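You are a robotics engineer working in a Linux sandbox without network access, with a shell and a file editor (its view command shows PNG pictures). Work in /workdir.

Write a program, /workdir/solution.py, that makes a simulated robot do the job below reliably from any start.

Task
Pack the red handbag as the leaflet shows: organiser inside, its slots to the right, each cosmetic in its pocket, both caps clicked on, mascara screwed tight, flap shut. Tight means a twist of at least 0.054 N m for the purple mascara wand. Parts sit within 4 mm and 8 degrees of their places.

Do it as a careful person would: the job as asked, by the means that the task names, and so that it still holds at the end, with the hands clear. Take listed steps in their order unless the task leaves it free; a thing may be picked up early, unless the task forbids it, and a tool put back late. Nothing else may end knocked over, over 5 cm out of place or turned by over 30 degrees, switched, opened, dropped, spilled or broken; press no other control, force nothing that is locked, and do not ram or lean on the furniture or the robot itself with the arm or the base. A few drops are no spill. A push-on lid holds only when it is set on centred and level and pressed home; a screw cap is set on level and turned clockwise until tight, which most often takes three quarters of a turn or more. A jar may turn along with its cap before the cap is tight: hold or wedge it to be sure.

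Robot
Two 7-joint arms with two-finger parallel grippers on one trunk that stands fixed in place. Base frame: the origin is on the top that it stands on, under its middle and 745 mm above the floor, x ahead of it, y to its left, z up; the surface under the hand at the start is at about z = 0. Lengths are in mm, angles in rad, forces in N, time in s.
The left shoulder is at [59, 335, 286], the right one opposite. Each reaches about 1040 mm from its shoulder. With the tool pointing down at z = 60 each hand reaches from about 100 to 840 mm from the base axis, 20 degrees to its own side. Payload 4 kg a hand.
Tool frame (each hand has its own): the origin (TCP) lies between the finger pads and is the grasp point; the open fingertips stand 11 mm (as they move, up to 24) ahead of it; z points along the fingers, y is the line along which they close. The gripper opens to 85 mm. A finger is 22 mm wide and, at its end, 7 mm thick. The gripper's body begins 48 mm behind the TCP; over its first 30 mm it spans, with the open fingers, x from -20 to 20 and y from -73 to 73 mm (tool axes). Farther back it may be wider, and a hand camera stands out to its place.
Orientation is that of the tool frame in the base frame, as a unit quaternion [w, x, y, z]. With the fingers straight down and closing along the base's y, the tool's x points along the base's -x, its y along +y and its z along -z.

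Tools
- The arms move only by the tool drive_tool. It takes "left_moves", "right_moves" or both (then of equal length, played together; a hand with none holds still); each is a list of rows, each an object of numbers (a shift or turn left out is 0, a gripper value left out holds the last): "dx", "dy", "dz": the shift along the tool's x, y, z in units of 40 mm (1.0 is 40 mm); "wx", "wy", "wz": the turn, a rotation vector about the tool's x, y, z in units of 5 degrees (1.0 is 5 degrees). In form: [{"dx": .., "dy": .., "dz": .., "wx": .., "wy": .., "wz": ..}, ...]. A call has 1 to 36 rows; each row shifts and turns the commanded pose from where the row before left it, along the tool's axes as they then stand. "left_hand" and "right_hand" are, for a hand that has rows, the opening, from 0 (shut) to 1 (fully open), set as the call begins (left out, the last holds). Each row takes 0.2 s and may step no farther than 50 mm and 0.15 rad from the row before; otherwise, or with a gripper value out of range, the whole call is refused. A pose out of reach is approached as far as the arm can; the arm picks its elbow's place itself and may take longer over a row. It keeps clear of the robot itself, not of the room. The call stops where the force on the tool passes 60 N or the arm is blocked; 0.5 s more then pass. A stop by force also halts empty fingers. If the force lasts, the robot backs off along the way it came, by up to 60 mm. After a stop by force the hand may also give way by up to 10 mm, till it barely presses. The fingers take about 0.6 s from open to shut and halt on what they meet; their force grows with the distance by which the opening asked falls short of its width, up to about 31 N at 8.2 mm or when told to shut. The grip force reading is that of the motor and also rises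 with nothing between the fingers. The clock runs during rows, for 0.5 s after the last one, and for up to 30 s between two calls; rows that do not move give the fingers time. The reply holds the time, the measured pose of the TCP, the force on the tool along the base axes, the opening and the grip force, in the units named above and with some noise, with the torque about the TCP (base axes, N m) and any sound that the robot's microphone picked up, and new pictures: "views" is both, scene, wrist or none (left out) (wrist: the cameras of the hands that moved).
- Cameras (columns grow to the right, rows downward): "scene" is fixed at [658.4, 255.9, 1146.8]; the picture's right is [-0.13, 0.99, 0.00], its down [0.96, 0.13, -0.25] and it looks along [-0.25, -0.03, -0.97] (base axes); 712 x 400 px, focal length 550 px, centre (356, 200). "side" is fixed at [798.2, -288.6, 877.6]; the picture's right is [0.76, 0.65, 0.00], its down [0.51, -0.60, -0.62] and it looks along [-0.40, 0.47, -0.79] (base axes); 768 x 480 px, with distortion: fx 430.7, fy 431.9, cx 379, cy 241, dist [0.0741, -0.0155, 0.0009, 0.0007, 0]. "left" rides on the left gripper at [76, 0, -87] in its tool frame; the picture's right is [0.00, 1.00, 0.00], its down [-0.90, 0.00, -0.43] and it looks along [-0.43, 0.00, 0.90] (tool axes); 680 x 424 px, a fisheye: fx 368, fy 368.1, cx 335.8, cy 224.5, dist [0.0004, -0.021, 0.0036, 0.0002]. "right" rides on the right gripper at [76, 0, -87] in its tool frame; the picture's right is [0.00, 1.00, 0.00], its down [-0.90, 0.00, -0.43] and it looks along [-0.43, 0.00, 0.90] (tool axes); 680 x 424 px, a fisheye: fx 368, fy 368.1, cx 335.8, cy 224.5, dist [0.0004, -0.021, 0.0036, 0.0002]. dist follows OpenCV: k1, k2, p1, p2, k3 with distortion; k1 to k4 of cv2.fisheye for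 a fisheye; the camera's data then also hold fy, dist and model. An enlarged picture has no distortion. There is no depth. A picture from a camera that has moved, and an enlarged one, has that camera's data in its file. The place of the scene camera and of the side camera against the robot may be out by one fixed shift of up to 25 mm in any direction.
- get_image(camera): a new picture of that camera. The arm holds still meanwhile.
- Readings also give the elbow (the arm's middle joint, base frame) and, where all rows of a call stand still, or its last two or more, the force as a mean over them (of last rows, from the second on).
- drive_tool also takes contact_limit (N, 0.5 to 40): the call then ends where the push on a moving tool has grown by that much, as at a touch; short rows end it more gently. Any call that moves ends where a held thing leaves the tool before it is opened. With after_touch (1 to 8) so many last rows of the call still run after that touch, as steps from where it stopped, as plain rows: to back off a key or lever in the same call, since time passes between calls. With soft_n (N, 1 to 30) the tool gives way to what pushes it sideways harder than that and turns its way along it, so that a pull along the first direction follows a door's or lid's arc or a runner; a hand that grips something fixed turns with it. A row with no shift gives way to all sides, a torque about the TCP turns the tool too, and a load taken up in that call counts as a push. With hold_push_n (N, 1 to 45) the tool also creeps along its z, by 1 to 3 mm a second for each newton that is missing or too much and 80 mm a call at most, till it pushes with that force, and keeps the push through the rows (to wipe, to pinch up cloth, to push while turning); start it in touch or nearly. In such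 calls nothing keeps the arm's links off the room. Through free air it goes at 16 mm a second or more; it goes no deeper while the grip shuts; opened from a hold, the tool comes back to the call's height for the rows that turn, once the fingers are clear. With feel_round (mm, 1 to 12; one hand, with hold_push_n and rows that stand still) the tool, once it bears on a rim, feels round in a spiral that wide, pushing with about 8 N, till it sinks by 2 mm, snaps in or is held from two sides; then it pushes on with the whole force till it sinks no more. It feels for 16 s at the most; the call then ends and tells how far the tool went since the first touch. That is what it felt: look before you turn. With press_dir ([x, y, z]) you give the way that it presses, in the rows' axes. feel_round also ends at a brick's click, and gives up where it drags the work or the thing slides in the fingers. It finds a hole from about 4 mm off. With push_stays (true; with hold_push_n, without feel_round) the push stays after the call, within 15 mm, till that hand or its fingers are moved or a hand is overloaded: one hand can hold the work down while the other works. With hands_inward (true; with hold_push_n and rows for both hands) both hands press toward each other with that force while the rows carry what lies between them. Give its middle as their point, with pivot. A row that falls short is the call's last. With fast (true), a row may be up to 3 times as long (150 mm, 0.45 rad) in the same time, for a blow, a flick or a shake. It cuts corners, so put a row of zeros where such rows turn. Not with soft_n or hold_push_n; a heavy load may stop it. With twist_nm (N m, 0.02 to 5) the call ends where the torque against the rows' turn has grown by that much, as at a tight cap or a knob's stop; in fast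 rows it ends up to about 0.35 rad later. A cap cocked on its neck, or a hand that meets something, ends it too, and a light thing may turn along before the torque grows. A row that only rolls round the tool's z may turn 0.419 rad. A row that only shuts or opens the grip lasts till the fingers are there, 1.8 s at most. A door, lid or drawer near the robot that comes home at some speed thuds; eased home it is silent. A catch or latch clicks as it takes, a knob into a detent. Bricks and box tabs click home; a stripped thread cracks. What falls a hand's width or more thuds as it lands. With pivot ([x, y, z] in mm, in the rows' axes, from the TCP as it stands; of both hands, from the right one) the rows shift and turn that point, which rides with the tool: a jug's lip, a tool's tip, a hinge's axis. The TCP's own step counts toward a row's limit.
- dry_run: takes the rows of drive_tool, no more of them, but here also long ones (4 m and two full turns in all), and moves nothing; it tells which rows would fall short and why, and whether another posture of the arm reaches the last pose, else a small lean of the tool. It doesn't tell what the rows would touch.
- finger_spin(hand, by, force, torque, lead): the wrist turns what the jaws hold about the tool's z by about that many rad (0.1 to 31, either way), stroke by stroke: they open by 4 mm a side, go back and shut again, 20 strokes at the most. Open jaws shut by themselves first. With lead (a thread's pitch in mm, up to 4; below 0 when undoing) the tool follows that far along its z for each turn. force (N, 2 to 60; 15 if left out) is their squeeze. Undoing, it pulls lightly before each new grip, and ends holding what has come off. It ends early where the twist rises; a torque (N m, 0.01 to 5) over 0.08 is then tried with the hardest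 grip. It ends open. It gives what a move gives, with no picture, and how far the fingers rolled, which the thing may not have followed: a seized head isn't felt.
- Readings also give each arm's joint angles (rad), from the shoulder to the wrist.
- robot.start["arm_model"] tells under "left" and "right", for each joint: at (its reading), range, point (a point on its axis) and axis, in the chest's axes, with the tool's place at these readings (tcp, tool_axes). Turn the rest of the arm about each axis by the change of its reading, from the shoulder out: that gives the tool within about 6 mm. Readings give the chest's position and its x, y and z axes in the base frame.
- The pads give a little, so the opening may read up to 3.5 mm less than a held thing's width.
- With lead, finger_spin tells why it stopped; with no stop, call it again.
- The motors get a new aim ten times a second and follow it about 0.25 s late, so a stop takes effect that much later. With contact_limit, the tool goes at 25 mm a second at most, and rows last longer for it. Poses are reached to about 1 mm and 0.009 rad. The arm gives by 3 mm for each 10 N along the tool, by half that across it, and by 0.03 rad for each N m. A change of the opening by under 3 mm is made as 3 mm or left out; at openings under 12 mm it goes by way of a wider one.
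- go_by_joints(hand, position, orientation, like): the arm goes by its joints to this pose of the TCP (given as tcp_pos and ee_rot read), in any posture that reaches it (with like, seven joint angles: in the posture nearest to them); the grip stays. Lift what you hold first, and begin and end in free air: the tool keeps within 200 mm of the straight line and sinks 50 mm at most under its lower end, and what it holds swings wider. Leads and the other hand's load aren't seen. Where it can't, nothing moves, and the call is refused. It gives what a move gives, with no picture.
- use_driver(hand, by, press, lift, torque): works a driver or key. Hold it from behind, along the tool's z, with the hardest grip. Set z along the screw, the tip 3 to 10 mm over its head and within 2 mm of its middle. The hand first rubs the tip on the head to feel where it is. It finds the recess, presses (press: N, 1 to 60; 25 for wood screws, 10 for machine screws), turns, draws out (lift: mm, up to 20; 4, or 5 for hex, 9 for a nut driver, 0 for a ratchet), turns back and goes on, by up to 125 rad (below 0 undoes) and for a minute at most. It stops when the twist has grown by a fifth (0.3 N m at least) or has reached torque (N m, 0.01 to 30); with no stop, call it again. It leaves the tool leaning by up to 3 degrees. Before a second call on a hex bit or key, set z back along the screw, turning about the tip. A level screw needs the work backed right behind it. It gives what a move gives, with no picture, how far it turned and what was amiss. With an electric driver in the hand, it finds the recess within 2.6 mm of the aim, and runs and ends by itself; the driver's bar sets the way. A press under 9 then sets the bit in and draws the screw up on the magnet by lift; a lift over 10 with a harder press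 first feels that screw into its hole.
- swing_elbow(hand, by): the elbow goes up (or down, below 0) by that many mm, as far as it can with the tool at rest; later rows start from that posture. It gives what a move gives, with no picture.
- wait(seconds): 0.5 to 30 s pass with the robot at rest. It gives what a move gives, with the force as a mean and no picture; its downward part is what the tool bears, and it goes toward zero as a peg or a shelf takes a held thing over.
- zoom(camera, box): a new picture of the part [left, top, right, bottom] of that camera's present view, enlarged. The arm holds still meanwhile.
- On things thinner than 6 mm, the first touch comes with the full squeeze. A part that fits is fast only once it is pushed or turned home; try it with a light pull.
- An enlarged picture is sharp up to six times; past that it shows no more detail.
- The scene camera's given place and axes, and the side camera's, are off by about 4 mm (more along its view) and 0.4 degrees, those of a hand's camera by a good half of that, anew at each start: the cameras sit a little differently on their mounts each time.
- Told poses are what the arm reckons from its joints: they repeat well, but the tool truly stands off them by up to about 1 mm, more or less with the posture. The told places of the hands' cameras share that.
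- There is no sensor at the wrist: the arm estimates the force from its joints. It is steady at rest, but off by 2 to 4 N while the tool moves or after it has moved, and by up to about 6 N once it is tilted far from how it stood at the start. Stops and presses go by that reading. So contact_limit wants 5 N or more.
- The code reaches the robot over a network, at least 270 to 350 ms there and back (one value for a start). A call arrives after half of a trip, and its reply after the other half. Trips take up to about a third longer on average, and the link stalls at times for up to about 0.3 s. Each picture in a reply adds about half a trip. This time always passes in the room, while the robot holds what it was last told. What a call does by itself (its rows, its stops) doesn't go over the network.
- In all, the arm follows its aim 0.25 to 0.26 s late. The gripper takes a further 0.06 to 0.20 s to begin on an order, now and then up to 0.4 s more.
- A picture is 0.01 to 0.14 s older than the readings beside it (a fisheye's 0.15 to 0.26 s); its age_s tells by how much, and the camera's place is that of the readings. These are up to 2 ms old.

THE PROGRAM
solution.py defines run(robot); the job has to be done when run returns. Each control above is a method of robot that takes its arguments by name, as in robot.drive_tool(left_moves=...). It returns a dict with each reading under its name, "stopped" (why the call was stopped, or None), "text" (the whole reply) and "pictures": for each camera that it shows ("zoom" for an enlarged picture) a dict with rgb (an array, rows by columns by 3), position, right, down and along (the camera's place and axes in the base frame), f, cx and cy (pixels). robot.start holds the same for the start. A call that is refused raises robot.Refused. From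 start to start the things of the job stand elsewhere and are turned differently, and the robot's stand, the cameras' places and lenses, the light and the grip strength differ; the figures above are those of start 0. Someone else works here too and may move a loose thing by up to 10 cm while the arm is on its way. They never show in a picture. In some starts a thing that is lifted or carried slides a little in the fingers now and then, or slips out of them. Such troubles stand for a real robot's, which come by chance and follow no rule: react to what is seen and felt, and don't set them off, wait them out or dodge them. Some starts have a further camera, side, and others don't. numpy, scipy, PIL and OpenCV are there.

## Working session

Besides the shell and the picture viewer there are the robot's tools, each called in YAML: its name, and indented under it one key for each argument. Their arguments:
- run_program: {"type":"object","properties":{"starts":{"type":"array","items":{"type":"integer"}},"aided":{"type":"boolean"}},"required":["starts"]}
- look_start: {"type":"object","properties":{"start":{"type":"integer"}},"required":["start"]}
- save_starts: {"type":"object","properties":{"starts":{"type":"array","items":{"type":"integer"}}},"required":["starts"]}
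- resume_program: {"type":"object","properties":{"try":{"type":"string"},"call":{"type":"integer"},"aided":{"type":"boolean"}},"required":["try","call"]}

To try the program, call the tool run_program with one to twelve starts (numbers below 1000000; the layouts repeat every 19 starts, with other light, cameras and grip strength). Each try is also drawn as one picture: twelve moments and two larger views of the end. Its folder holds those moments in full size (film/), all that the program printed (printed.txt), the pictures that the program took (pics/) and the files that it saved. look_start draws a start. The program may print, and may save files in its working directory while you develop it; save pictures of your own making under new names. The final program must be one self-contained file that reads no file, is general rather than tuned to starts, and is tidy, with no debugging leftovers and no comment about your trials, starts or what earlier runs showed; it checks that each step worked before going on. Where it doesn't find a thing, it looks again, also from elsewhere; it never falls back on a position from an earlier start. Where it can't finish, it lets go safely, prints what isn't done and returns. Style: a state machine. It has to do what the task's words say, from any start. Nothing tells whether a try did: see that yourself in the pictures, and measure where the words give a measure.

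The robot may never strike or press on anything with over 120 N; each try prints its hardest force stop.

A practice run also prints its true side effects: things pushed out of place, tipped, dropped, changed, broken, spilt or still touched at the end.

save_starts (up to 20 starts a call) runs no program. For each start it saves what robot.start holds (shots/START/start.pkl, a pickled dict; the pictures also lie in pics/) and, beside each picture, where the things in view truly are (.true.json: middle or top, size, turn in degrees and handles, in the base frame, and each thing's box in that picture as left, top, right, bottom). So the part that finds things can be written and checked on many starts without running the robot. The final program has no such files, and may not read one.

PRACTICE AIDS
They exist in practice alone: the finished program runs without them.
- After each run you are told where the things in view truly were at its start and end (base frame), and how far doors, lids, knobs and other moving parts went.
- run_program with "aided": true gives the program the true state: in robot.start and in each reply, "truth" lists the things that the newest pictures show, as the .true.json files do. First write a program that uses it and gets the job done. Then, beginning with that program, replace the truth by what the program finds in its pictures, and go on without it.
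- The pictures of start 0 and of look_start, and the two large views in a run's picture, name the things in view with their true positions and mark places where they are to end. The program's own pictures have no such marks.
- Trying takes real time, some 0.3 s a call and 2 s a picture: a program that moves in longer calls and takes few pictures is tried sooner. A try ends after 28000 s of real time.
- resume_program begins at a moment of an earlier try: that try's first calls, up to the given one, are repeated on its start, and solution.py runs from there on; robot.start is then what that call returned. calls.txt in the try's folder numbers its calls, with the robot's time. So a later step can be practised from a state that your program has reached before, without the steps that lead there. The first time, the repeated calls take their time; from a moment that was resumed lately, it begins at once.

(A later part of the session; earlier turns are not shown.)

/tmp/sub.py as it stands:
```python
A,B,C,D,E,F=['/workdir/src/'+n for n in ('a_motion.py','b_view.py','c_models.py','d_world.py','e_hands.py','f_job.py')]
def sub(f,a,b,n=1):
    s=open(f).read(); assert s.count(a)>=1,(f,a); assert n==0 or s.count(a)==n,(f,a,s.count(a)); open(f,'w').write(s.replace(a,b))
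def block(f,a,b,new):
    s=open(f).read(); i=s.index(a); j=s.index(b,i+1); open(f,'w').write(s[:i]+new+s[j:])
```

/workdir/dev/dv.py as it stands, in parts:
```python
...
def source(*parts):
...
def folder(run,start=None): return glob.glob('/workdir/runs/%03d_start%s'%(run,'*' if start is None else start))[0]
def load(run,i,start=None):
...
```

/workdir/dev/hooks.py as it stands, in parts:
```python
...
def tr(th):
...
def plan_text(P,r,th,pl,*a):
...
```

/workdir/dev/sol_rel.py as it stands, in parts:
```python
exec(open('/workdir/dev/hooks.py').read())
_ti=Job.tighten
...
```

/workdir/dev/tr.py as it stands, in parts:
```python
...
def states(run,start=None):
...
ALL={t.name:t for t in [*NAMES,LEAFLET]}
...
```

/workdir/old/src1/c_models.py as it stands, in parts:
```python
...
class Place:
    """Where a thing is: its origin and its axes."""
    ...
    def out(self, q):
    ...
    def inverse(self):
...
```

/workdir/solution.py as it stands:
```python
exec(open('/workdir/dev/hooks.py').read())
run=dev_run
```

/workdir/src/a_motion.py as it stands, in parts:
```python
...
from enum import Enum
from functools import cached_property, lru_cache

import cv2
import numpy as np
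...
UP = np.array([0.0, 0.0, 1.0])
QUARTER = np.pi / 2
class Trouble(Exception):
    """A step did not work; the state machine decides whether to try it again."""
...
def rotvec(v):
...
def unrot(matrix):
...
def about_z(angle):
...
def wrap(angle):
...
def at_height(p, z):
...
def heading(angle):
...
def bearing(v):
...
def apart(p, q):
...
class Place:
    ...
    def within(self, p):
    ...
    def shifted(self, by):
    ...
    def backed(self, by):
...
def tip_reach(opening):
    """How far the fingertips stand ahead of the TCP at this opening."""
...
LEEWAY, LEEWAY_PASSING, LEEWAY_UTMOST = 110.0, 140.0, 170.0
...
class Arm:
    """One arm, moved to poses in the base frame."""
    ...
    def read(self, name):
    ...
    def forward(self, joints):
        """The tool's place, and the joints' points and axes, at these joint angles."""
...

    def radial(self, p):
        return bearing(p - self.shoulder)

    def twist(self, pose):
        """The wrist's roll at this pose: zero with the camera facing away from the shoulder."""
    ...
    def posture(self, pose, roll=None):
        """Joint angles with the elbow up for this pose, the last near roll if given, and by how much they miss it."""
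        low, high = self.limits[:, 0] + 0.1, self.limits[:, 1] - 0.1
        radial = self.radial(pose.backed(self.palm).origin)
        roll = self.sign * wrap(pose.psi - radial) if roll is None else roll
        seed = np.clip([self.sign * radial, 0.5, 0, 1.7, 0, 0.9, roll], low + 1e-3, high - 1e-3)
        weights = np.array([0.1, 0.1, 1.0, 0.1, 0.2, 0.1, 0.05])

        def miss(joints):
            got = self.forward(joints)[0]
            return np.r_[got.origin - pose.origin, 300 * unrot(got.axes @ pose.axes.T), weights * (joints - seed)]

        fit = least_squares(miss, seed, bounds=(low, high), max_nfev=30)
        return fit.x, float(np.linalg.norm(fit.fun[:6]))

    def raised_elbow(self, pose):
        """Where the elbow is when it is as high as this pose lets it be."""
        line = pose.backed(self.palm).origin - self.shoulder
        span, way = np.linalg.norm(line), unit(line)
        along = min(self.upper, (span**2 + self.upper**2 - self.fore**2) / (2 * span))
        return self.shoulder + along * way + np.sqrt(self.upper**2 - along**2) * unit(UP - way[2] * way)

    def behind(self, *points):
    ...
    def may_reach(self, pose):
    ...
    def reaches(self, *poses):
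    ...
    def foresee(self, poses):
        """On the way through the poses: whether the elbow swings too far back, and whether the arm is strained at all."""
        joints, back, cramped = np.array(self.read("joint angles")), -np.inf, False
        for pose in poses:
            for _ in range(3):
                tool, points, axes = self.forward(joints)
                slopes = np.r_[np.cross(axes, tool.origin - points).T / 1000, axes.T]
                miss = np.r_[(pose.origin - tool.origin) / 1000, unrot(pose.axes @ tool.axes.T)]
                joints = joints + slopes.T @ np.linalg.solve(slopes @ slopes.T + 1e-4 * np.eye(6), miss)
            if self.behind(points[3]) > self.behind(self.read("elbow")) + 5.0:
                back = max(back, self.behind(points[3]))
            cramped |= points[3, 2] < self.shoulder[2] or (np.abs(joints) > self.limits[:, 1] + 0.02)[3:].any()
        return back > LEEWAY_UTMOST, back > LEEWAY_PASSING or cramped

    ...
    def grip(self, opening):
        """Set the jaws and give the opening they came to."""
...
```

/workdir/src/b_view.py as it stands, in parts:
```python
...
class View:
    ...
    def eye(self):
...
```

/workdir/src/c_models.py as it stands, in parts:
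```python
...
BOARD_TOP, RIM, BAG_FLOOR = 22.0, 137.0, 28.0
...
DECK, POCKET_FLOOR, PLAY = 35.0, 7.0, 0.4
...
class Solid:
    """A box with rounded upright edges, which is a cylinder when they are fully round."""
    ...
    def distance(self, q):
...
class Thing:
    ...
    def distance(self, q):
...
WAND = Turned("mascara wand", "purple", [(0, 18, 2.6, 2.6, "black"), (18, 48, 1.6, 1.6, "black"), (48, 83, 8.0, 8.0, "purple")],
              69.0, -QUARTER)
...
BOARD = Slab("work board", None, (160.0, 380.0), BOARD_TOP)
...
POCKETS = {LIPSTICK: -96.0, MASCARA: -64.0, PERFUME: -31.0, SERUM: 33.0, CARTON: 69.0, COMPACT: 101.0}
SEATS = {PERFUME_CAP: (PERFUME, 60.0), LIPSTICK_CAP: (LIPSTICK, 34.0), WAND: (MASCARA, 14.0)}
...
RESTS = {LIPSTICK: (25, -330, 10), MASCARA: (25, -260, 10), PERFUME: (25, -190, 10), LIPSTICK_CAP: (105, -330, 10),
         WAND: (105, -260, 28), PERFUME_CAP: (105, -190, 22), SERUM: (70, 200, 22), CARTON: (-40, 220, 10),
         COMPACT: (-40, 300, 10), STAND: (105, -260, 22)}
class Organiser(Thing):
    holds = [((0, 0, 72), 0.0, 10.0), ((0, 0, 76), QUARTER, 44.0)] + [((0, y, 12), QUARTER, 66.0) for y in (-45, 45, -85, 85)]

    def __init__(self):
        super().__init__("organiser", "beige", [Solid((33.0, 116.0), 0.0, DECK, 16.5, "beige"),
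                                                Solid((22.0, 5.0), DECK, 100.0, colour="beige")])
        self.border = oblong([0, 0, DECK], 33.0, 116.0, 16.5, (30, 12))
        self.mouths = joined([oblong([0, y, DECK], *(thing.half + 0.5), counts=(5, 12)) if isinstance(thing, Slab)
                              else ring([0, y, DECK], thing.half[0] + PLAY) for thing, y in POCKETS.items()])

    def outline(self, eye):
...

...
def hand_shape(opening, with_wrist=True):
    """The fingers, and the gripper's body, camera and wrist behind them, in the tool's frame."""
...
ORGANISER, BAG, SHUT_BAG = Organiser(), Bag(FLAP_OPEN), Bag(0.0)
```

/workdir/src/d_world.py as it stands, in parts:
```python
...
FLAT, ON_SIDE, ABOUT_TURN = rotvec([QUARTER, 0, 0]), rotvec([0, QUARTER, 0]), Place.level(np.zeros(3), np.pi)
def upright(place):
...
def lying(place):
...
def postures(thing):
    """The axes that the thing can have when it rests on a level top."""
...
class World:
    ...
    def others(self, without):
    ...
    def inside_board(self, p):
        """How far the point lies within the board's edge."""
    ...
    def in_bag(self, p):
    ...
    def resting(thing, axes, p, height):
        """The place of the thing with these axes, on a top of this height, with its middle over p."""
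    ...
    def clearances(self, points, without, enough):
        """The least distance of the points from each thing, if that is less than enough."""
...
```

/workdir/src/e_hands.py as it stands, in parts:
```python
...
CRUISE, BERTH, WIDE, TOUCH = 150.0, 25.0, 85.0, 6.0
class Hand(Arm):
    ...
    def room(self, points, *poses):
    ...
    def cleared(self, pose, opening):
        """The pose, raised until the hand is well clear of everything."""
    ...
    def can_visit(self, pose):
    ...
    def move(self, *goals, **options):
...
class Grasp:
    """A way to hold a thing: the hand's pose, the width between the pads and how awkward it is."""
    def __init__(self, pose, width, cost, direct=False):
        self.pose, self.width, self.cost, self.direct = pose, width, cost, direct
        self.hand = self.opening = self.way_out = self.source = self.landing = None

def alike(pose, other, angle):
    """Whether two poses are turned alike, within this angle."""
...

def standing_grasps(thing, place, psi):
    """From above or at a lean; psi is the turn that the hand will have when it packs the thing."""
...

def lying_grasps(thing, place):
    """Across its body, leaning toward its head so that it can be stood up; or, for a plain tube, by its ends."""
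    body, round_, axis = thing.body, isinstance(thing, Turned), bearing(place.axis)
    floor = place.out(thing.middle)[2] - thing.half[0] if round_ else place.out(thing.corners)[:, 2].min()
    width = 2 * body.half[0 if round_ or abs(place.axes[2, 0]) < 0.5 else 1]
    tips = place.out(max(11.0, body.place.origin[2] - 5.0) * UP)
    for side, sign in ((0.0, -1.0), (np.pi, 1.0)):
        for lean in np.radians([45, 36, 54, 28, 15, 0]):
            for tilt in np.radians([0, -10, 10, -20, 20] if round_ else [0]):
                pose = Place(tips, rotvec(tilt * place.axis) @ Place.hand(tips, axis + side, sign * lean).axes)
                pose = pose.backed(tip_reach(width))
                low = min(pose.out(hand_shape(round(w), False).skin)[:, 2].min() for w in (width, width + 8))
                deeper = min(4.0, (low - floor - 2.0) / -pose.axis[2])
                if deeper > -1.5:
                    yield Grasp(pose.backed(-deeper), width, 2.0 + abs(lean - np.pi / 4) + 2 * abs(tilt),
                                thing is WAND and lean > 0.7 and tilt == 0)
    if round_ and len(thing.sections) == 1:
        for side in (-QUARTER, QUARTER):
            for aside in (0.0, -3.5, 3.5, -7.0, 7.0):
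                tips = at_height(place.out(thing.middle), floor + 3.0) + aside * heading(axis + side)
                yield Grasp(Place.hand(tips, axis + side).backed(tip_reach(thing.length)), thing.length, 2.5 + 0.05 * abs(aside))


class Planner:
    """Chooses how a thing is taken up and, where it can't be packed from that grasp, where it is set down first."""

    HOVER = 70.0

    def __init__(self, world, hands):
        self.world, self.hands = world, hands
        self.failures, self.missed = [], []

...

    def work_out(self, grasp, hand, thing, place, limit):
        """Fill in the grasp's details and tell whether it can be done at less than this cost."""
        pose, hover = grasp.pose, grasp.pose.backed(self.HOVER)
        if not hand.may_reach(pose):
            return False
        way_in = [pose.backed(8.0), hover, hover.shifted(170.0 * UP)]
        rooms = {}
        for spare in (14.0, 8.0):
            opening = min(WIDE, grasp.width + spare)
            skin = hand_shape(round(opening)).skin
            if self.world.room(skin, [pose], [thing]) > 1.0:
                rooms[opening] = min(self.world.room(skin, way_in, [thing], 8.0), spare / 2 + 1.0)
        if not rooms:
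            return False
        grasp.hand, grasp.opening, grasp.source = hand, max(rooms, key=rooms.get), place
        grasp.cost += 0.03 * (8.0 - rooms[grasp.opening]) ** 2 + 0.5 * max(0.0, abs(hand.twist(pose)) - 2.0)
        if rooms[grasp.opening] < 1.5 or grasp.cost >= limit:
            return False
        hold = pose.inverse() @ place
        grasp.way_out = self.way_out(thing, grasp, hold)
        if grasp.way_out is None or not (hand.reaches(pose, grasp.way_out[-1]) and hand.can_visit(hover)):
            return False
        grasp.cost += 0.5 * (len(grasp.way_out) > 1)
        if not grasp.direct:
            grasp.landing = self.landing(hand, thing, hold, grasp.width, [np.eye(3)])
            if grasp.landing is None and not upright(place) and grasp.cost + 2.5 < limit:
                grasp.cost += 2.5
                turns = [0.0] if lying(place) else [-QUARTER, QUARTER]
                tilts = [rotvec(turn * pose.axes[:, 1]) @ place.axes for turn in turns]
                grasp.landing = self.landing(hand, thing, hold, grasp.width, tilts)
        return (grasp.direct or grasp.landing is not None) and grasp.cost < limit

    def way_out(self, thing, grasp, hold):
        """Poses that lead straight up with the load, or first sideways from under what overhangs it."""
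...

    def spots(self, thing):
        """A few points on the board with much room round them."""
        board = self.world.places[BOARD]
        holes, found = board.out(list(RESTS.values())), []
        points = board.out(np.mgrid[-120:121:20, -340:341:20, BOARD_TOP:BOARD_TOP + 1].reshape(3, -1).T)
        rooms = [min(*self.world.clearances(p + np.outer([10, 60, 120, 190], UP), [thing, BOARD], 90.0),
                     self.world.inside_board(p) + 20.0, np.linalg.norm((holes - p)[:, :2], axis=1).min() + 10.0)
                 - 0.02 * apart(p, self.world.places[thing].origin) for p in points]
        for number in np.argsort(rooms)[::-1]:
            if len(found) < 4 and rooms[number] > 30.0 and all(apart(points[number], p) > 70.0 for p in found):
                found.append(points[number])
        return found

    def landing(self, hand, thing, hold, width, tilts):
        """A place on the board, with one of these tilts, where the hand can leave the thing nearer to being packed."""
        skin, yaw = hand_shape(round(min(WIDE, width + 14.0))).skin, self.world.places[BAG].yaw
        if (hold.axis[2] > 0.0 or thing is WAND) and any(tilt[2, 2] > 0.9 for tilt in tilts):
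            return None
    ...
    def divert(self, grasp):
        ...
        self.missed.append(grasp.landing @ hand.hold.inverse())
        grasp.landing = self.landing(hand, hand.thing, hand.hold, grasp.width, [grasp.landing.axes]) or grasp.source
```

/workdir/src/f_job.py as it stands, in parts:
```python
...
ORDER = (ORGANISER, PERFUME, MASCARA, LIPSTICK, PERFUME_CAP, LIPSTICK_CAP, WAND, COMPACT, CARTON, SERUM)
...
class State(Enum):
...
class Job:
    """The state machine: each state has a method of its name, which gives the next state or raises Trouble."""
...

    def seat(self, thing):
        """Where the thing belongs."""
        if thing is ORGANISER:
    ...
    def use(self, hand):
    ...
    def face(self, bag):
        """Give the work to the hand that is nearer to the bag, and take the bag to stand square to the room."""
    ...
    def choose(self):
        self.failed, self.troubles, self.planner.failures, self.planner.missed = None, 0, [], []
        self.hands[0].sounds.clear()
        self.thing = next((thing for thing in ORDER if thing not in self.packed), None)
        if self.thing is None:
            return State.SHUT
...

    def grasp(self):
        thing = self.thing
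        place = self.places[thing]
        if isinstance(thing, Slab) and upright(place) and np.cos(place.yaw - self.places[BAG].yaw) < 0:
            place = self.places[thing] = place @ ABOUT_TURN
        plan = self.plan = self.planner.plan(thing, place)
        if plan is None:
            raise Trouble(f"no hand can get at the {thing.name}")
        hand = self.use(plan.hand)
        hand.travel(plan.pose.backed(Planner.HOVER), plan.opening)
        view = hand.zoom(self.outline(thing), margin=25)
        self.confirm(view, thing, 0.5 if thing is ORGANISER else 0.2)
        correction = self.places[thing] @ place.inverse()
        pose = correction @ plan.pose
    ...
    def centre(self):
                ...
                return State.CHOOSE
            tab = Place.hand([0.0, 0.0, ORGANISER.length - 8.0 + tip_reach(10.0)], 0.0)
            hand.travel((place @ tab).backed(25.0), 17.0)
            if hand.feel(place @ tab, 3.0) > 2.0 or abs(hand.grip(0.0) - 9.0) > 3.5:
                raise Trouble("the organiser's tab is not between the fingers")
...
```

```bash
cd /workdir; cat > /tmp/p.py <<'E'
exec(open('/tmp/sub.py').read())
sub(C,"[((0, 0, 72), 0.0, 10.0), ((0, 0, 76), QUARTER, 44.0)]","[((0, 0, 72), 0.0, 8.0), ((0, 0, 76), QUARTER, 38.0)]")
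sub(C,"Solid((22.0, 5.0), DECK, 100.0","Solid((19.0, 4.0), DECK, 100.0")
sub(F,"ORGANISER.length - 8.0 + tip_reach(10.0)]","ORGANISER.length - 8.0 + tip_reach(8.0)]")
sub(F,"abs(hand.grip(0.0) - 9.0) > 3.5","abs(hand.grip(0.0) - ORGANISER.holds[0][2]) > 3.5")
sub(E,"self.hand = self.opening = self.way_out = self.source = self.landing = None","self.thing = self.source = self.hand = self.opening = self.way_out = self.landing = None")
block(E,"def lying_grasps","class Planner",'''def lying_grasps(thing, place):
    """Across its body, leaning toward its head so that it can be stood up; or, for a box or a plain tube, by its ends."""
    body, round_, axis = thing.body, isinstance(thing, Turned), bearing(place.axis)
    floor = place.out(thing.middle)[2] - thing.half[0] if round_ else place.out(thing.corners)[:, 2].min()
    width = 2 * body.half[0 if round_ or abs(place.axes[2, 0]) < 0.5 else 1]
    for (side, sign), lean, tilt, along in product(((0.0, -1.0), (np.pi, 1.0)), np.radians([45, 36, 54, 28, 15, 0]),
                                                   np.radians([0, -10, 10, -20, 20] if round_ else [0]), (0.0, 0.5, -0.3)):
        tips = place.out((max(11.0, body.place.origin[2] - 5.0) + along * body.half[2]) * UP)
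        pose = Place(tips, rotvec(tilt * place.axis) @ Place.hand(tips, axis + side, sign * lean).axes).backed(tip_reach(width))
        low = min(pose.out(hand_shape(round(w), False).skin)[:, 2].min() for w in (width, width + 8))
        deeper = min(4.0, (low - floor - 2.0) / -pose.axis[2])
        if deeper > -1.5:
            yield Grasp(pose.backed(-deeper), width, 2.0 + abs(lean - np.pi / 4) + 2 * abs(tilt) + 1.2 * bool(along),
                        thing is WAND and lean > 0.7 and tilt == 0 and along <= 0)
    if not round_ or len(thing.sections) == 1:
        for side, aside in product((-QUARTER, QUARTER), (0.0, -3.5, 3.5, -7.0, 7.0)):
            tips = at_height(place.out(thing.middle), floor + 3.0) + aside * heading(axis + side)
            yield Grasp(Place.hand(tips, axis + side).backed(tip_reach(thing.length)), thing.length, 2.5 + 0.05 * abs(aside))


''')
sub(A,"from functools import cached_property, lru_cache\n","from functools import cached_property, lru_cache\nfrom itertools import product\n")
block(E,"        self.failures, self.missed = [], []","    def work_out",'''        self.failures, self.missed, self.cleared = [], [], []

    def wariness(self, grasp, hand):
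        """What it adds to a grasp's cost that grasps like it have failed."""
        return sum(0.5 * alike(other.pose, grasp.pose, 0.2) + 0.4 * (abs(other.pose.axes[:, 1] @ grasp.pose.axes[:, 1]) > 0.98)
                   for other in self.failures if other.hand is hand and other.width == grasp.width)

    def plan(self, thing, place, limit=np.inf, to_pack=True):
        """The least awkward grasp that works, or None."""
        psi = self.world.places[BAG].yaw + thing.holds[0][1]
        options = list(product(lying_grasps(thing, place) if lying(place) else standing_grasps(thing, place, psi), self.hands))
        costs = [grasp.cost + (hand is not self.hands[0]) * (1.0 + 2.0 * grasp.direct) + self.wariness(grasp, hand)
                 for grasp, hand in options]
        best = None
        for number in np.argsort(costs):
            if costs[number] >= limit:
                break
            grasp, hand = options[number]
            grasp = Grasp(grasp.pose, grasp.width, costs[number], to_pack and grasp.direct and hand is self.hands[0])
            if self.work_out(grasp, hand, thing, place, limit):
                best, limit = grasp, grasp.cost
        return best

    def unblock(self, thing, packed):
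        """A grasp that takes one of the thing's loose neighbours away to make room, or None."""
        places = self.world.places
        gaps = {other: apart(place.out(other.middle), places[thing].out(thing.middle))
                for other, place in self.world.others([thing, *packed, *self.cleared]) if other in (*POCKETS, *SEATS)}
        for other in sorted(gaps, key=gaps.get):
            grasp = gaps[other] < 120.0 and self.plan(other, places[other], to_pack=False)
            if grasp:
                self.cleared.append(other)
                return grasp
        return None

''')
sub(E,"grasp.hand, grasp.opening, grasp.source = hand, max(rooms, key=rooms.get), place","grasp.thing, grasp.source, grasp.hand, grasp.opening = thing, place, hand, max(rooms, key=rooms.get)")
sub(E,"self.landing(hand, hand.thing, hand.hold,","self.landing(hand, grasp.thing, hand.hold,")
sub(F,"self.failed, self.troubles, self.planner.failures, self.planner.missed = None, 0, [], []","self.failed, self.troubles, self.planner = None, 0, Planner(self.world, self.hands)")
sub(F,"        self.thing = next((thing for thing in ORDER if thing not in self.packed), None)\n","        self.thing = self.due()\n")
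sub(F,'''    def seat(self, thing):
''','''    def due(self):
        """The next thing to pack."""
        return next((thing for thing in ORDER if thing not in self.packed), None)

    def seat(self, thing):
''')
block(F,"    def grasp(self):","        hand = self.use(plan.hand)",'''    def grasp(self):
        """Take up the thing that is due or, if no hand can get at it, one that is in the way."""
        thing = self.thing = self.due()
        place = self.places[thing]
        if isinstance(thing, Slab) and upright(place) and np.cos(place.yaw - self.places[BAG].yaw) < 0:
            self.places[thing] = place @ ABOUT_TURN
        plan = self.plan = self.planner.plan(thing, self.places[thing])
        if plan is None and self.failed is State.GRASP:
            plan = self.plan = self.planner.unblock(thing, self.packed)
        if plan is None:
            raise Trouble(f"no hand can get at the {thing.name}")
        thing = self.thing = plan.thing
''')
sub(F,"correction = self.places[thing] @ place.inverse()","correction = self.places[thing] @ plan.source.inverse()")
E
python3 /tmp/p.py; sed -n 10,72p src/c_models.py; grep -n "def plan_text" -A3 dev/hooks.py
```

```text
class Solid:
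    """A box with rounded upright edges, which is a cylinder when they are fully round."""

    def __init__(self, half, low, high, corner=0.0, colour=None, at=(0.0, 0.0), frame=Place(np.zeros(3))):
        self.half, self.corner, self.colour = np.array([*half, (high - low) / 2]), corner, colour
        self.place = frame @ Place([*at, (low + high) / 2])
        self.reach = np.abs(FACES) @ (self.half - [corner, corner, 0]) + corner * (FACES[:, 2] == 0)

    def distance(self, q):
        q = np.abs(self.place.within(q)) - self.half + [self.corner, self.corner, 0]
        x, y, height = q[..., 0], q[..., 1], q[..., 2]
        side = np.hypot(np.maximum(x, 0), np.maximum(y, 0)) + np.minimum(np.maximum(x, y), 0) - self.corner
        return np.hypot(np.maximum(side, 0), np.maximum(height, 0)) + np.minimum(np.maximum(side, height), 0)

    def crossing(self, eye, rays):
        """How far along each ray it enters and leaves; infinitely far where it misses."""
        start, speed = FACES @ self.place.within(eye), rays @ (self.place.axes @ FACES.T) + 1e-12
        span = self.reach / np.abs(speed)
        enters, leaves = (-start / speed - span).max(-1), (-start / speed + span).min(-1)
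        return np.where((enters < leaves) & (leaves > 0), enters, np.inf), leaves

    def skin(self, spacing):
        counts = np.maximum(2, 2 * (self.half[1::-1] - self.corner) / spacing).astype(int)
        round_ = self.corner >= self.half[:2].max()
        border = (ring([0, 0, 0], self.corner, max(12, int(5 * self.corner / spacing))) if round_
                  else oblong([0, 0, 0], *self.half[:2], self.corner, counts))[0]
        levels = np.linspace(-self.half[2], self.half[2], 2 + int(2 * self.half[2] / spacing))
        ends = [0.5 * border[::2] + z * UP for z in levels[[0, -1]]]
        return self.place.out(np.concatenate([border + z * UP for z in levels] + ends))


def disc(radius, low, high, colour=None, at=(0.0, 0.0)):
    return Solid((radius, radius), low, high, radius, colour, at)


class Thing:
    """Something made of solids, described in its own frame with z up and its foot at the origin.

    One that can be packed has holds: where the fingertips go, the hand's turn against it and the width between the pads.
    The first is the one for packing. A tube has a hollow: the height and radius of its mouth.
    """

    holds, hollow = (), None

    def __init__(self, name, colour, solids):
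        self.name, self.colour, self.solids = name, colour, solids
        corners = np.concatenate([s.place.out(s.half * (np.indices((2, 2, 2)).reshape(3, -1).T * 2 - 1)) for s in solids])
        self.corners, self.length, self.half = corners, corners[:, 2].max(), np.abs(corners[:, :2]).max(0)
        self.middle = (corners.max(0) + corners.min(0)) / 2
        self.body = max(solids, key=lambda solid: solid.half.prod())
        self.radius = float(np.linalg.norm(corners - self.middle, axis=1).max())

    def distance(self, q):
        return np.min([solid.distance(q) for solid in self.solids], 0)

    def entries(self, eye, rays):
        return np.array([solid.crossing(eye, rays)[0] for solid in self.solids])

    @cached_property
    def skin(self):
        return np.concatenate([solid.skin(float(np.clip(solid.half.min() / 2, 4, 12))) for solid in self.solids])


35:def plan_text(P,r,th,pl,*a):
36-    if DEPTH[0]: return
37-    if r is None: return 'none'
38-    return '%s %s cost %.2f direct %s tcp %s psi %.0f axis %s open %.0f out %d landing %s'%(th.name,r.hand.side,r.cost,r.direct,r.pose.origin.round(),np.degrees(r.pose.psi),r.pose.axis.round(2),r.opening,len(r.way_out),show(th,r.landing))
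```

```bash
cd /workdir; python3 - <<'E'
exec(open('/tmp/sub.py').read())
sub(E,"tilt == 0 and along <= 0)","tilt == along == 0)")
sub('/workdir/dev/hooks.py',"def plan_text(P,r,th,pl,*a):","def plan_text(P,r,th,pl,*a,**k):")
E
cat > /tmp/mc.py <<'E'
import sys,time
exec(open('/workdir/dev/tr.py').read())
run,start,seed,N=map(int,sys.argv[1:5])
class R:
    start=pickle.load(open(folder(run,start)+'/start.pkl','rb'))
    class Refused(Exception): pass
d=[x for x in states(run,start) if x['state']=='choose'][0]
rng=np.random.default_rng(seed)
for it in range(N):
    J=Job(R())
    for n in ('handbag','work board','wand stand','leaflet'): J.places[ALL[n]]=Place(*d['places'][n])
    J.face(J.places[BAG]); board=J.places[BOARD]
    k=1+it%9; th=ORDER[k]
    J.places[ORGANISER]=J.seat(ORGANISER); J.packed=list(ORDER[:k])
    for t in ORDER[1:]: J.places[t]=J.seat(t) if t in J.packed else board@Place(RESTS[t])
    rest=J.places.pop(th)
    while True:
        s=rng.uniform()**3
        p=rest.origin*(1-s)+J.seat(th).origin*s+rng.normal(0,35,3)
        P=[a for a in postures(th) if abs(a[2,2])<.5 and abs(a[2,0])<.5]; ax=about_z(rng.uniform(0,7))@P[0]
        if J.world.in_bag(p): continue
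        pl=J.world.resting(th,ax,p,BOARD_TOP if J.world.inside_board(p)>0 else 0.)
        if min(J.world.clearances(pl.out(th.skin)+[0,0,.3],[],5.))>0: break
    J.places[th]=pl; t0=time.time()
    g=J.planner.plan(th,pl); msg=''
    if g is None:
        u=J.planner.unblock(th,J.packed)
        if u:
            J.places[u.thing]=u.landing; g2=J.planner.plan(th,pl); msg='unblock %s -> %s'%(u.thing.name,g2 and round(g2.cost,1))
        else: msg='STUCK'
    q=J.places[BAG].within(pl.out(th.middle))
    print(th.name,q.round(),'LY',round(np.degrees(wrap(bearing(pl.axis)-board.yaw))),g and (g.hand.side[0],round(g.cost,1)),msg,'%.0fs'%(time.time()-t0),flush=True)
E
(timeout 560 python3 /tmp/mc.py 47 96 1 200 > /tmp/mc1.txt &  timeout 560 python3 /tmp/mc.py 47 105 2 200 > /tmp/mc2.txt; wait); wc -l /tmp/mc[12].txt; grep -h None /tmp/mc[12].txt
```

```text
  5 /tmp/mc1.txt
  5 /tmp/mc2.txt
 10 total
```

```bash
cd /workdir; cat /tmp/mc[12].txt
```

```text
perfume [  42. -157.   34.] LY 36 ('l', np.float64(7.4))  27s
mascara [  -5. -226.   30.] LY -78 ('l', np.float64(2.3))  3s
lipstick [  29. -255.   32.] LY 33 ('l', np.float64(2.7))  3s
perfume cap [  88. -186.   34.] LY 17 ('l', np.float64(2.5))  4s
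lipstick cap [  44. -186.   32.] LY -63 ('l', np.float64(2.8))  8s
perfume [  13. -211.   34.] LY -163 ('l', np.float64(5.3))  47s
mascara [ -18. -174.   30.] LY -140 ('l', np.float64(4.3))  40s
lipstick [  14. -304.   32.] LY 126 ('l', np.float64(2.6))  2s
perfume cap [ 100. -150.   34.] LY 31 ('l', np.float64(2.5))  14s
lipstick cap [  88. -308.   32.] LY 84 ('r', np.float64(4.1))  33s
```

```bash
cd /workdir; sed -i 's/k=1+it%9/k=(int(sys.argv[5]) if len(sys.argv)>5 else 1+it%9)/' /tmp/mc.py; timeout -s INT 40 python3 /tmp/mc.py 47 96 1 3 6 2>&1 | tail -30
```

```text
    g=J.planner.plan(th,pl); msg=''
  File "<string>", line 1269, in plan
  File "<string>", line 1314, in work_out
  File "<string>", line 1358, in landing
  File "<string>", line 1269, in plan
  File "<string>", line 1305, in work_out
  File "<string>", line 234, in reaches
  File "<string>", line 234, in <genexpr>
  File "<string>", line 214, in posture
    return func(*args, **kwargs)
    result = trf(vector_fun.fun, vector_fun.jac, x0, f0, J0, lb, ub, ftol, xtol,
                 gtol, max_nfev, x_scale, loss_function, tr_solver,
                 tr_options.copy(), verbose, callback=callback_wrapped)
    return trf_bounds(
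        fun, jac, x0, f0, J0, lb, ub, ftol, xtol, gtol, max_nfev, x_scale,
        loss_function, tr_solver, tr_options, verbose, callback=callback)
    U, s, V = svd(J_augmented, full_matrices=False)
              ~~~^^^^^^^^^^^^^^^^^^^^^^^^^^^^^^^^^^
    return f(*arrays, *other_args, **kwargs)
    u, s, v, info = gesXd(a1, compute_uv=compute_uv, lwork=lwork,
                    ~~~~~^^^^^^^^^^^^^^^^^^^^^^^^^^^^^^^^^^^^^^^^
                          full_matrices=full_matrices, overwrite_a=overwrite_a)
                          ^^^^^^^^^^^^^^^^^^^^^^^^^^^^^^^^^^^^^^^^^^^^^^^^^^^^^
KeyboardInterrupt
```

```bash
cd /workdir; sed -n '/    def work_out/,$p' src/e_hands.py | head -30 >/dev/null; cat > /tmp/p.py <<'E'
exec(open('/tmp/sub.py').read())
block(E,"    def work_out","    def way_out",'''    def work_out(self, grasp, hand, thing, place, limit):
        """Fill in the grasp's details and tell whether it can be done at less than this cost."""
        pose, hover, hold = grasp.pose, grasp.pose.backed(self.HOVER), grasp.pose.inverse() @ place
        if not hand.may_reach(pose) or not (grasp.direct or can_stand(thing, hold) or grasp.cost + self.DETOUR < limit):
            return False
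        way_in = [pose.backed(8.0), hover, hover.shifted(170.0 * UP)]
        rooms = {}
        for spare in (14.0, 8.0):
            opening = min(WIDE, grasp.width + spare)
            skin = hand_shape(round(opening)).skin
            if self.world.room(skin, [pose], [thing], 2.0) > 1.0:
                rooms[opening] = min(self.world.room(skin, way_in, [thing], 8.0), spare / 2 + 1.0)
        if not rooms:
            return False
        grasp.thing, grasp.source, grasp.hand, grasp.opening = thing, place, hand, max(rooms, key=rooms.get)
        grasp.cost += 0.03 * (8.0 - rooms[grasp.opening]) ** 2 + 0.5 * max(0.0, abs(hand.twist(pose)) - 2.0)
        if rooms[grasp.opening] < 1.5 or grasp.cost >= limit:
            return False
        grasp.way_out = self.way_out(thing, grasp, hold)
        if grasp.way_out is None or not (hand.reaches(pose, grasp.way_out[-1]) and hand.can_visit(hover)):
            return False
        grasp.cost += 0.5 * (len(grasp.way_out) > 1)
        if not grasp.direct:
            grasp.landing = self.landing(hand, thing, hold, grasp.width, [np.eye(3)])
            if grasp.landing is None and not upright(place) and grasp.cost + self.DETOUR < limit:
                grasp.cost += self.DETOUR
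                turns = [0.0] if lying(place) else [-QUARTER, QUARTER]
                tilts = [rotvec(turn * pose.axes[:, 1]) @ place.axes for turn in turns]
                grasp.landing = self.landing(hand, thing, hold, grasp.width, tilts)
        return (grasp.direct or grasp.landing is not None) and grasp.cost < limit

''')
sub(E,"    HOVER = 70.0\n","    HOVER, DETOUR = 70.0, 2.5\n")
sub(E,"        if (hold.axis[2] > 0.0 or thing is WAND) and any(tilt[2, 2] > 0.9 for tilt in tilts):","        if not can_stand(thing, hold) and any(tilt[2, 2] > 0.9 for tilt in tilts):")
sub(E,'''def standing_grasps(''','''def can_stand(thing, hold):
    """Whether the thing can be stood on the board out of this hold."""
    return thing is not WAND and hold.axis[2] <= 0.0


def standing_grasps(''')
E
python3 /tmp/p.py; cat > /tmp/prof.py <<'E'
import cProfile,pstats,sys
sys.argv=['x']+sys.argv[1:]
cProfile.run(open('/tmp/mc.py').read(),'/tmp/prof.out')
pstats.Stats('/tmp/prof.out').sort_stats('cumtime').print_stats(22)
E
timeout -s INT 200 python3 /tmp/prof.py 47 96 1 3 6 2>&1 | tail -36 | cut -c1-150 & timeout -s INT 200 python3 /tmp/prof.py 47 105 2 3 1 2>&1 | tail -36 | cut -c1-150 > /tmp/pp; wait; cat /tmp/pp
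```

```text
    J, dct = approx_derivative(
             ~~~~~~~~~~~~~~~~~^
        self.fun,
        ^^^^^^^^^
    ...<2 lines>...
        **self.finite_diff_options,
        ^^^^^^^^^^^^^^^^^^^^^^^^^^^
    )
    ^
    J, _nfev = _dense_difference(fun_wrapped, x0, f0, h,
               ~~~~~~~~~~~~~~~~~^^^^^^^^^^^^^^^^^^^^^^^^
                             use_one_sided, method,
                             ^^^^^^^^^^^^^^^^^^^^^^
                             mf)
                             ^^^
    df = [f_eval - f0 for f_eval in f_evals]
                                    ^^^^^^^
    f = np.atleast_1d(self.fun(x, *self.args, **self.kwargs))
                      ~~~~~~~~^^^^^^^^^^^^^^^^^^^^^^^^^^^^^^
    return np.atleast_1d(self.fun(x))
                         ~~~~~~~~^^^
    return self.f(x, *self.args, **self.kwargs)
           ~~~~~~^^^^^^^^^^^^^^^^^^^^^^^^^^^^^^
  File "<string>", line 212, in miss
  File "<string>", line 26, in unrot
  File "scipy/spatial/transform/_rotation.pyx", line 1141, in scipy.spatial.transform._rotation.Rotation.from_matrix
    def _any_dispatcher(a, axis=None, out=None, keepdims=None, *,
    
KeyboardInterrupt
perfume [  13. -211.   34.] LY -163 ('l', np.float64(5.3))  66s
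perfume [  14. -178.   34.] LY 126 ('l', np.float64(5.3))  60s
perfume [  40. -151.   34.] LY 31 None unblock perfume cap -> None 2s
Sat Dec 26 01:46:04 2026    /tmp/prof.out

         74616547 function calls (74577486 primitive calls) in 128.932 seconds

   Ordered by: cumulative time
   List reduced from 2695 to 22 due to restriction <22>

   ncalls  tottime  percall  cumtime  percall filename:lineno(function)
    517/1    0.038    0.000  128.996  128.996 {built-in method builtins.exec}
     28/5    0.020    0.001  128.297   25.659 <string>:1262(plan)
 2656/817    0.034    0.000  128.208    0.157 <string>:1290(work_out)
   212/33    0.165    0.001  119.187    3.612 <string>:1347(landing)
  1718545   19.546    0.000   68.080    0.000 <string>:817(clearances)
     8402    0.006    0.000   52.791    0.006 {built-in method builtins.all}
      470    0.003    0.000   52.767    0.112 <string>:233(reaches)
     1390    0.005    0.000   52.634    0.038 <string>:234(<genexpr>)
      934    0.023    0.000   52.629    0.056 <string>:202(posture)
   167992    1.143    0.000   40.293    0.000 <string>:210(miss)
      212    0.877    0.004   37.005    0.175 <string>:1334(spots)
```

```bash
cd /workdir; cat > /tmp/p.py <<'E'
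exec(open('/tmp/sub.py').read())
sub(A,'''    def radial(self, p):
''','''    def slopes(self, joints, pose):
        """How the tool shifts and turns with each joint, and the shift and turn by which it misses the pose."""
        tool, points, axes = self.forward(joints)
        shifts = np.cross(axes, tool.origin - points)
        return np.r_[shifts.T, axes.T], np.r_[tool.origin - pose.origin, unrot(tool.axes @ pose.axes.T)]

    def radial(self, p):
''')
block(A,"        weights = np.array([0.1,","    def raised_elbow",'''        scale, weights = np.repeat([1.0, 300.0], 3), np.array([0.1, 0.1, 1.0, 0.1, 0.2, 0.1, 0.05])
        fit = least_squares(lambda joints: np.r_[scale * self.slopes(joints, pose)[1], weights * (joints - seed)], seed,
                            lambda joints: np.r_[scale[:, None] * self.slopes(joints, pose)[0], np.diag(weights)],
                            bounds=(low, high), max_nfev=30)
        return fit.x, float(np.linalg.norm(fit.fun[:6]))

''')
block(A,"        for pose in poses:\n            for _ in range(3):","        return back > LEEWAY_UTMOST",'''        scale = np.repeat([0.001, 1.0], 3)
        for pose in poses:
            for _ in range(3):
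                slopes, miss = self.slopes(joints, pose)
                slopes = scale[:, None] * slopes
                joints = joints - slopes.T @ np.linalg.solve(slopes @ slopes.T + 1e-4 * np.eye(6), scale * miss)
            elbow = self.forward(joints)[1][3]
            if self.behind(elbow) > self.behind(self.read("elbow")) + 5.0:
                back = max(back, self.behind(elbow))
            cramped |= elbow[2] < self.shoulder[2] or (np.abs(joints) > self.limits[:, 1] + 0.02)[3:].any()
''')
block(E,"    def spots(self","    def landing",'''    def spots(self, thing):
        """A few points on the board with much room round them."""
        board = self.world.places[BOARD]
        flat = np.mgrid[-120:121:20, -340:341:20, BOARD_TOP:BOARD_TOP + 1].reshape(3, -1).T
        points, found = board.out(flat), []
        columns = points + np.outer([10, 60, 120, 190], UP)[:, None]
        rooms = [other.distance(place.within(columns)).min(0) for other, place in self.world.others([thing, BOARD])]
        rooms += [np.hypot(*(flat - rest).T[:2]) + 10.0 for rest in RESTS.values()]
        rooms = np.minimum(np.min(rooms + [(BOARD.half - np.abs(flat[:, :2])).min(1) + 20.0], 0), 90.0)
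        rooms -= 0.02 * np.hypot(*(points - self.world.places[thing].origin).T[:2])
        for number in np.argsort(rooms)[::-1]:
            if len(found) < 4 and rooms[number] > 30.0 and all(apart(points[number], p) > 70.0 for p in found):
                found.append(points[number])
        return found

''')
E
cp src/a_motion.py /tmp/a_old.py; python3 /tmp/p.py; cat > /tmp/o4.py <<'E'
import time
exec(open('/workdir/dev/tr.py').read())
G={}; exec(open('/tmp/a_old.py').read(),G)
class R: start=pickle.load(open(folder(47,96)+'/start.pkl','rb'))
a,b=Arm(R(),'left'),G['Arm'](R(),'left'); rng=np.random.default_rng(0); n=0; ta=tb=0; D=[]
while n<200:
    p=Place.hand(rng.uniform([100,-200,40],[650,700,400]),rng.uniform(0,7),rng.uniform(-1.2,1.2)*(n%2))
    if not a.may_reach(p): continue
    n+=1; t=time.time(); x=a.posture(p); ta+=time.time()-t; t=time.time(); y=b.posture(p); tb+=time.time()-t
    if (x[1]<1)!=(y[1]<1): print('differs',x[1],y[1])
    D.append(np.abs(x[0]-y[0]).max())
print(ta,tb,np.percentile(D,[50,90,99]))
E
python3 /tmp/o4.py; timeout -s INT 100 python3 /tmp/prof.py 47 96 1 3 6 2>&1 | tail -36 | cut -c1-110
```

```text
2.5973033905029297 6.648500442504883 [0.   0.01 0.07]
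  File "<string>", line 1368, in landing
  File "<string>", line 237, in reaches
  File "<string>", line 237, in <genexpr>
  File "<string>", line 215, in posture
    return func(*args, **kwargs)
    result = trf(vector_fun.fun, vector_fun.jac, x0, f0, J0, lb, ub, ftol, xtol,
                 gtol, max_nfev, x_scale, loss_function, tr_solver,
                 tr_options.copy(), verbose, callback=callback_wrapped)
    return trf_bounds(
        fun, jac, x0, f0, J0, lb, ub, ftol, xtol, gtol, max_nfev, x_scale,
        loss_function, tr_solver, tr_options, verbose, callback=callback)
    f_new = fun(x_new)
    self._update_fun()
    ~~~~~~~~~~~~~~~~^^
    self.f = self.fun_wrapped(xp_copy(self.x))
             ~~~~~~~~~~~~~~~~^^^^^^^^^^^^^^^^^
    return np.atleast_1d(self.fun(x))
                         ~~~~~~~~^^^
    return self.f(x, *self.args, **self.kwargs)
           ~~~~~~^^^^^^^^^^^^^^^^^^^^^^^^^^^^^^
  File "<string>", line 215, in <lambda>
  File "<string>", line 199, in slopes
  File "<string>", line 26, in unrot
  File "scipy/spatial/transform/_rotation.pyx", line 1159, in scipy.spatial.transform._rotation.Rotation.from_
    u, s, vh = gufunc(a, signature=signature)
               ~~~~~~^^^^^^^^^^^^^^^^^^^^^^^^
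KeyboardInterrupt
```

```bash
cd /workdir; grep -h "slipped out" runs/0[34]*/printed.txt | sort | uniq -c | sort -rn; ls -d runs/0[34]* | wc -l; for f in $(grep -l "wand slipped" runs/0[34]*/log.txt); do echo $f; grep -A14 "wand slipped" $f | grep "search\|plan\|==" | cut -c1-170; done
```

```text
      4 grasp: the lipstick cap slipped out of the fingers
      3 set_down: the lipstick cap slipped out of the fingers
      3 grasp: the perfume slipped out of the fingers
      3 grasp: the blusher compact slipped out of the fingers
      2 grasp: the serum slipped out of the fingers
      2 grasp: the organiser slipped out of the fingers
      2 grasp: the mascara wand slipped out of the fingers
      1 set_down: the perfume slipped out of the fingers
      1 insert: the perfume slipped out of the fingers
      1 insert: the mascara slipped out of the fingers
      1 grasp: the lipstick slipped out of the fingers
91
runs/041_start70/log.txt
== RECOVER mascara wand call 224 t 427.2
== FIND mascara wand call 224 t 427.2
    search mascara wand -> mascara wand [454.6  29.8  69.5] 0.1 0.95 TRUE [455.0, 30.0, 70.0] 82.0 t0 (0.2s)
    search mascara wand -> None 0.00 TRUE [455.0, 30.0, 70.0] 82.0 t0 (0.0s)
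== GRASP mascara wand call 227 t 430.4
    plan mascara wand left cost 0.03 direct True tcp [455.  30. 121.] psi -75 axis [ 0.  0. -1.] open 30 out 1 landing None (0.1s)
runs/047_start96/log.txt
== RECOVER mascara wand call 184 t 333.1
== FIND mascara wand call 184 t 333.1
    search mascara wand -> mascara wand [465.   42.   69.5] -1.4 0.97 TRUE [463.0, 41.0, 70.0] 92.0 t0 (0.3s)
    search mascara wand -> None 0.00 TRUE [463.0, 41.0, 70.0] 92.0 t0 (0.0s)
== GRASP mascara wand call 186 t 335.0
    plan mascara wand left cost 0.03 direct True tcp [465.  42. 121.] psi -77 axis [ 0.  0. -1.] open 30 out 1 landing None (0.1s)
```

```bash
cd /workdir; python3 - <<'E'
exec(open('/tmp/sub.py').read())
sub(E,"        if deeper > -1.5:\n","        if deeper > 0.5 - 5.0 * np.tan(lean):\n")
E
(timeout 500 python3 /tmp/mc.py 47 96 1 200 > /tmp/mc1.txt &  timeout 500 python3 /tmp/mc.py 47 105 2 200 > /tmp/mc2.txt; wait); wc -l /tmp/mc[12].txt; grep -h None /tmp/mc[12].txt; sort -t' ' -k1,2 /tmp/mc1.txt | awk '{print $NF}' | sort -n | tail -5 | xargs; grep -h wand /tmp/mc[12].txt | sed 's/np.float64//'
```

```text
  134 /tmp/mc1.txt
   48 /tmp/mc2.txt
  182 total
highlighter carton [-72. 172.  30.] LY 17 None STUCK 0s
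serum [ 61. 133.  36.] LY 132 None STUCK 0s
blusher compact [ 20. 246.  28.] LY -146 None unblock serum -> 5.0 2s
perfume [  19. -143.   34.] LY -11 None unblock perfume cap -> None 1s
perfume cap [ 62. -52.  34.] LY -82 None STUCK 1s
perfume [-57. -53.  34.] LY 86 None STUCK 0s
lipstick cap [  -1. -160.   32.] LY 27 None STUCK 0s
highlighter carton [-55. 155.  30.] LY 33 None STUCK 0s
perfume [  -5. -150.   34.] LY -20 None unblock perfume cap -> None 1s
highlighter carton [ -5. 192.  30.] LY 85 None unblock serum -> 2.3 2s
20s 27s 31s 33s 34s
mascara wand [  53. -200.   30.] LY -60 ('l', (5.0))  2s
mascara wand [  45. -176.   30.] LY -124 ('l', (2.0))  0s
mascara wand [  27. -197.   30.] LY -111 ('l', (2.0))  0s
mascara wand [  41. -257.   30.] LY -129 ('l', (2.0))  0s
mascara wand [ 182. -235.    8.] LY -52 ('l', (5.0))  1s
mascara wand [ 113. -306.   30.] LY 163 ('l', (5.2))  1s
mascara wand [  79. -237.   30.] LY 41 ('l', (2.0))  0s
mascara wand [ 130. -245.   30.] LY -95 ('l', (5.5))  1s
mascara wand [ 145. -310.   30.] LY -51 ('l', (5.0))  1s
mascara wand [ 120. -233.   30.] LY -1 ('l', (5.0))  1s
mascara wand [  49. -321.   30.] LY -130 ('l', (2.0))  0s
mascara wand [ 102. -289.   30.] LY -131 ('l', (2.0))  0s
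mascara wand [  70. -135.   30.] LY -107 ('l', (2.0))  0s
mascara wand [ 131. -163.   30.] LY 38 ('l', (4.7))  1s
mascara wand [  21. -286.   30.] LY 125 ('l', (4.8))  1s
mascara wand [111. -93.  30.] LY -2 ('l', (5.0))  1s
mascara wand [  54. -251.   30.] LY 75 ('l', (4.8))  1s
mascara wand [ 120. -255.   30.] LY -43 ('l', (4.8))  1s
mascara wand [  28. -275.   30.] LY 29 ('l', (5.0))  0s
mascara wand [  41. -224.   30.] LY 29 ('l', (4.7))  1s
```

```bash
cd /workdir; cat > dev/sol_chaos.py <<'E'
exec(open('/workdir/dev/hooks.py').read())
_ins=Job.insert
DONE=set(); RNG=[None]
def insert(self):
    th,h=self.thing,self.hand
    if RNG[0] is None: RNG[0]=np.random.default_rng(int(abs(self.robot.start['pictures']['scene']['position'][0])*1000)+SEED)
    r=RNG[0]
    if th not in DONE and r.uniform()<ODDS.get(th,0.55):
        DONE.add(th)
        share=r.uniform(*SHARES); p=h.pose.origin; q=self.seat(th).origin
        goal=Place(at_height(p+(q-p)*share+r.normal(0,12,3),p[2]),h.pose.axes)
        if share<0.5 and self.world.in_bag(goal.origin): goal=h.pose
        h.move(goal); h.thing=None; h.grip(h.width+25.); self.robot.wait(seconds=1.0)
        log('CHAOS dropped',th.name,'share %.2f'%share); print('CHAOS',th.name)
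        raise Trouble(f"the {th.name} slipped")
    DONE.add(th)
    return _ins(self)
Job.insert=insert
SEED,SHARES,ODDS=0,(0.0,0.4),{WAND:1.0,MASCARA:0.8,ORGANISER:0.3,LIPSTICK_CAP:0.3}
run=dev_run
E
cp dev/sol_chaos.py solution.py
```

```text
(no output)
```

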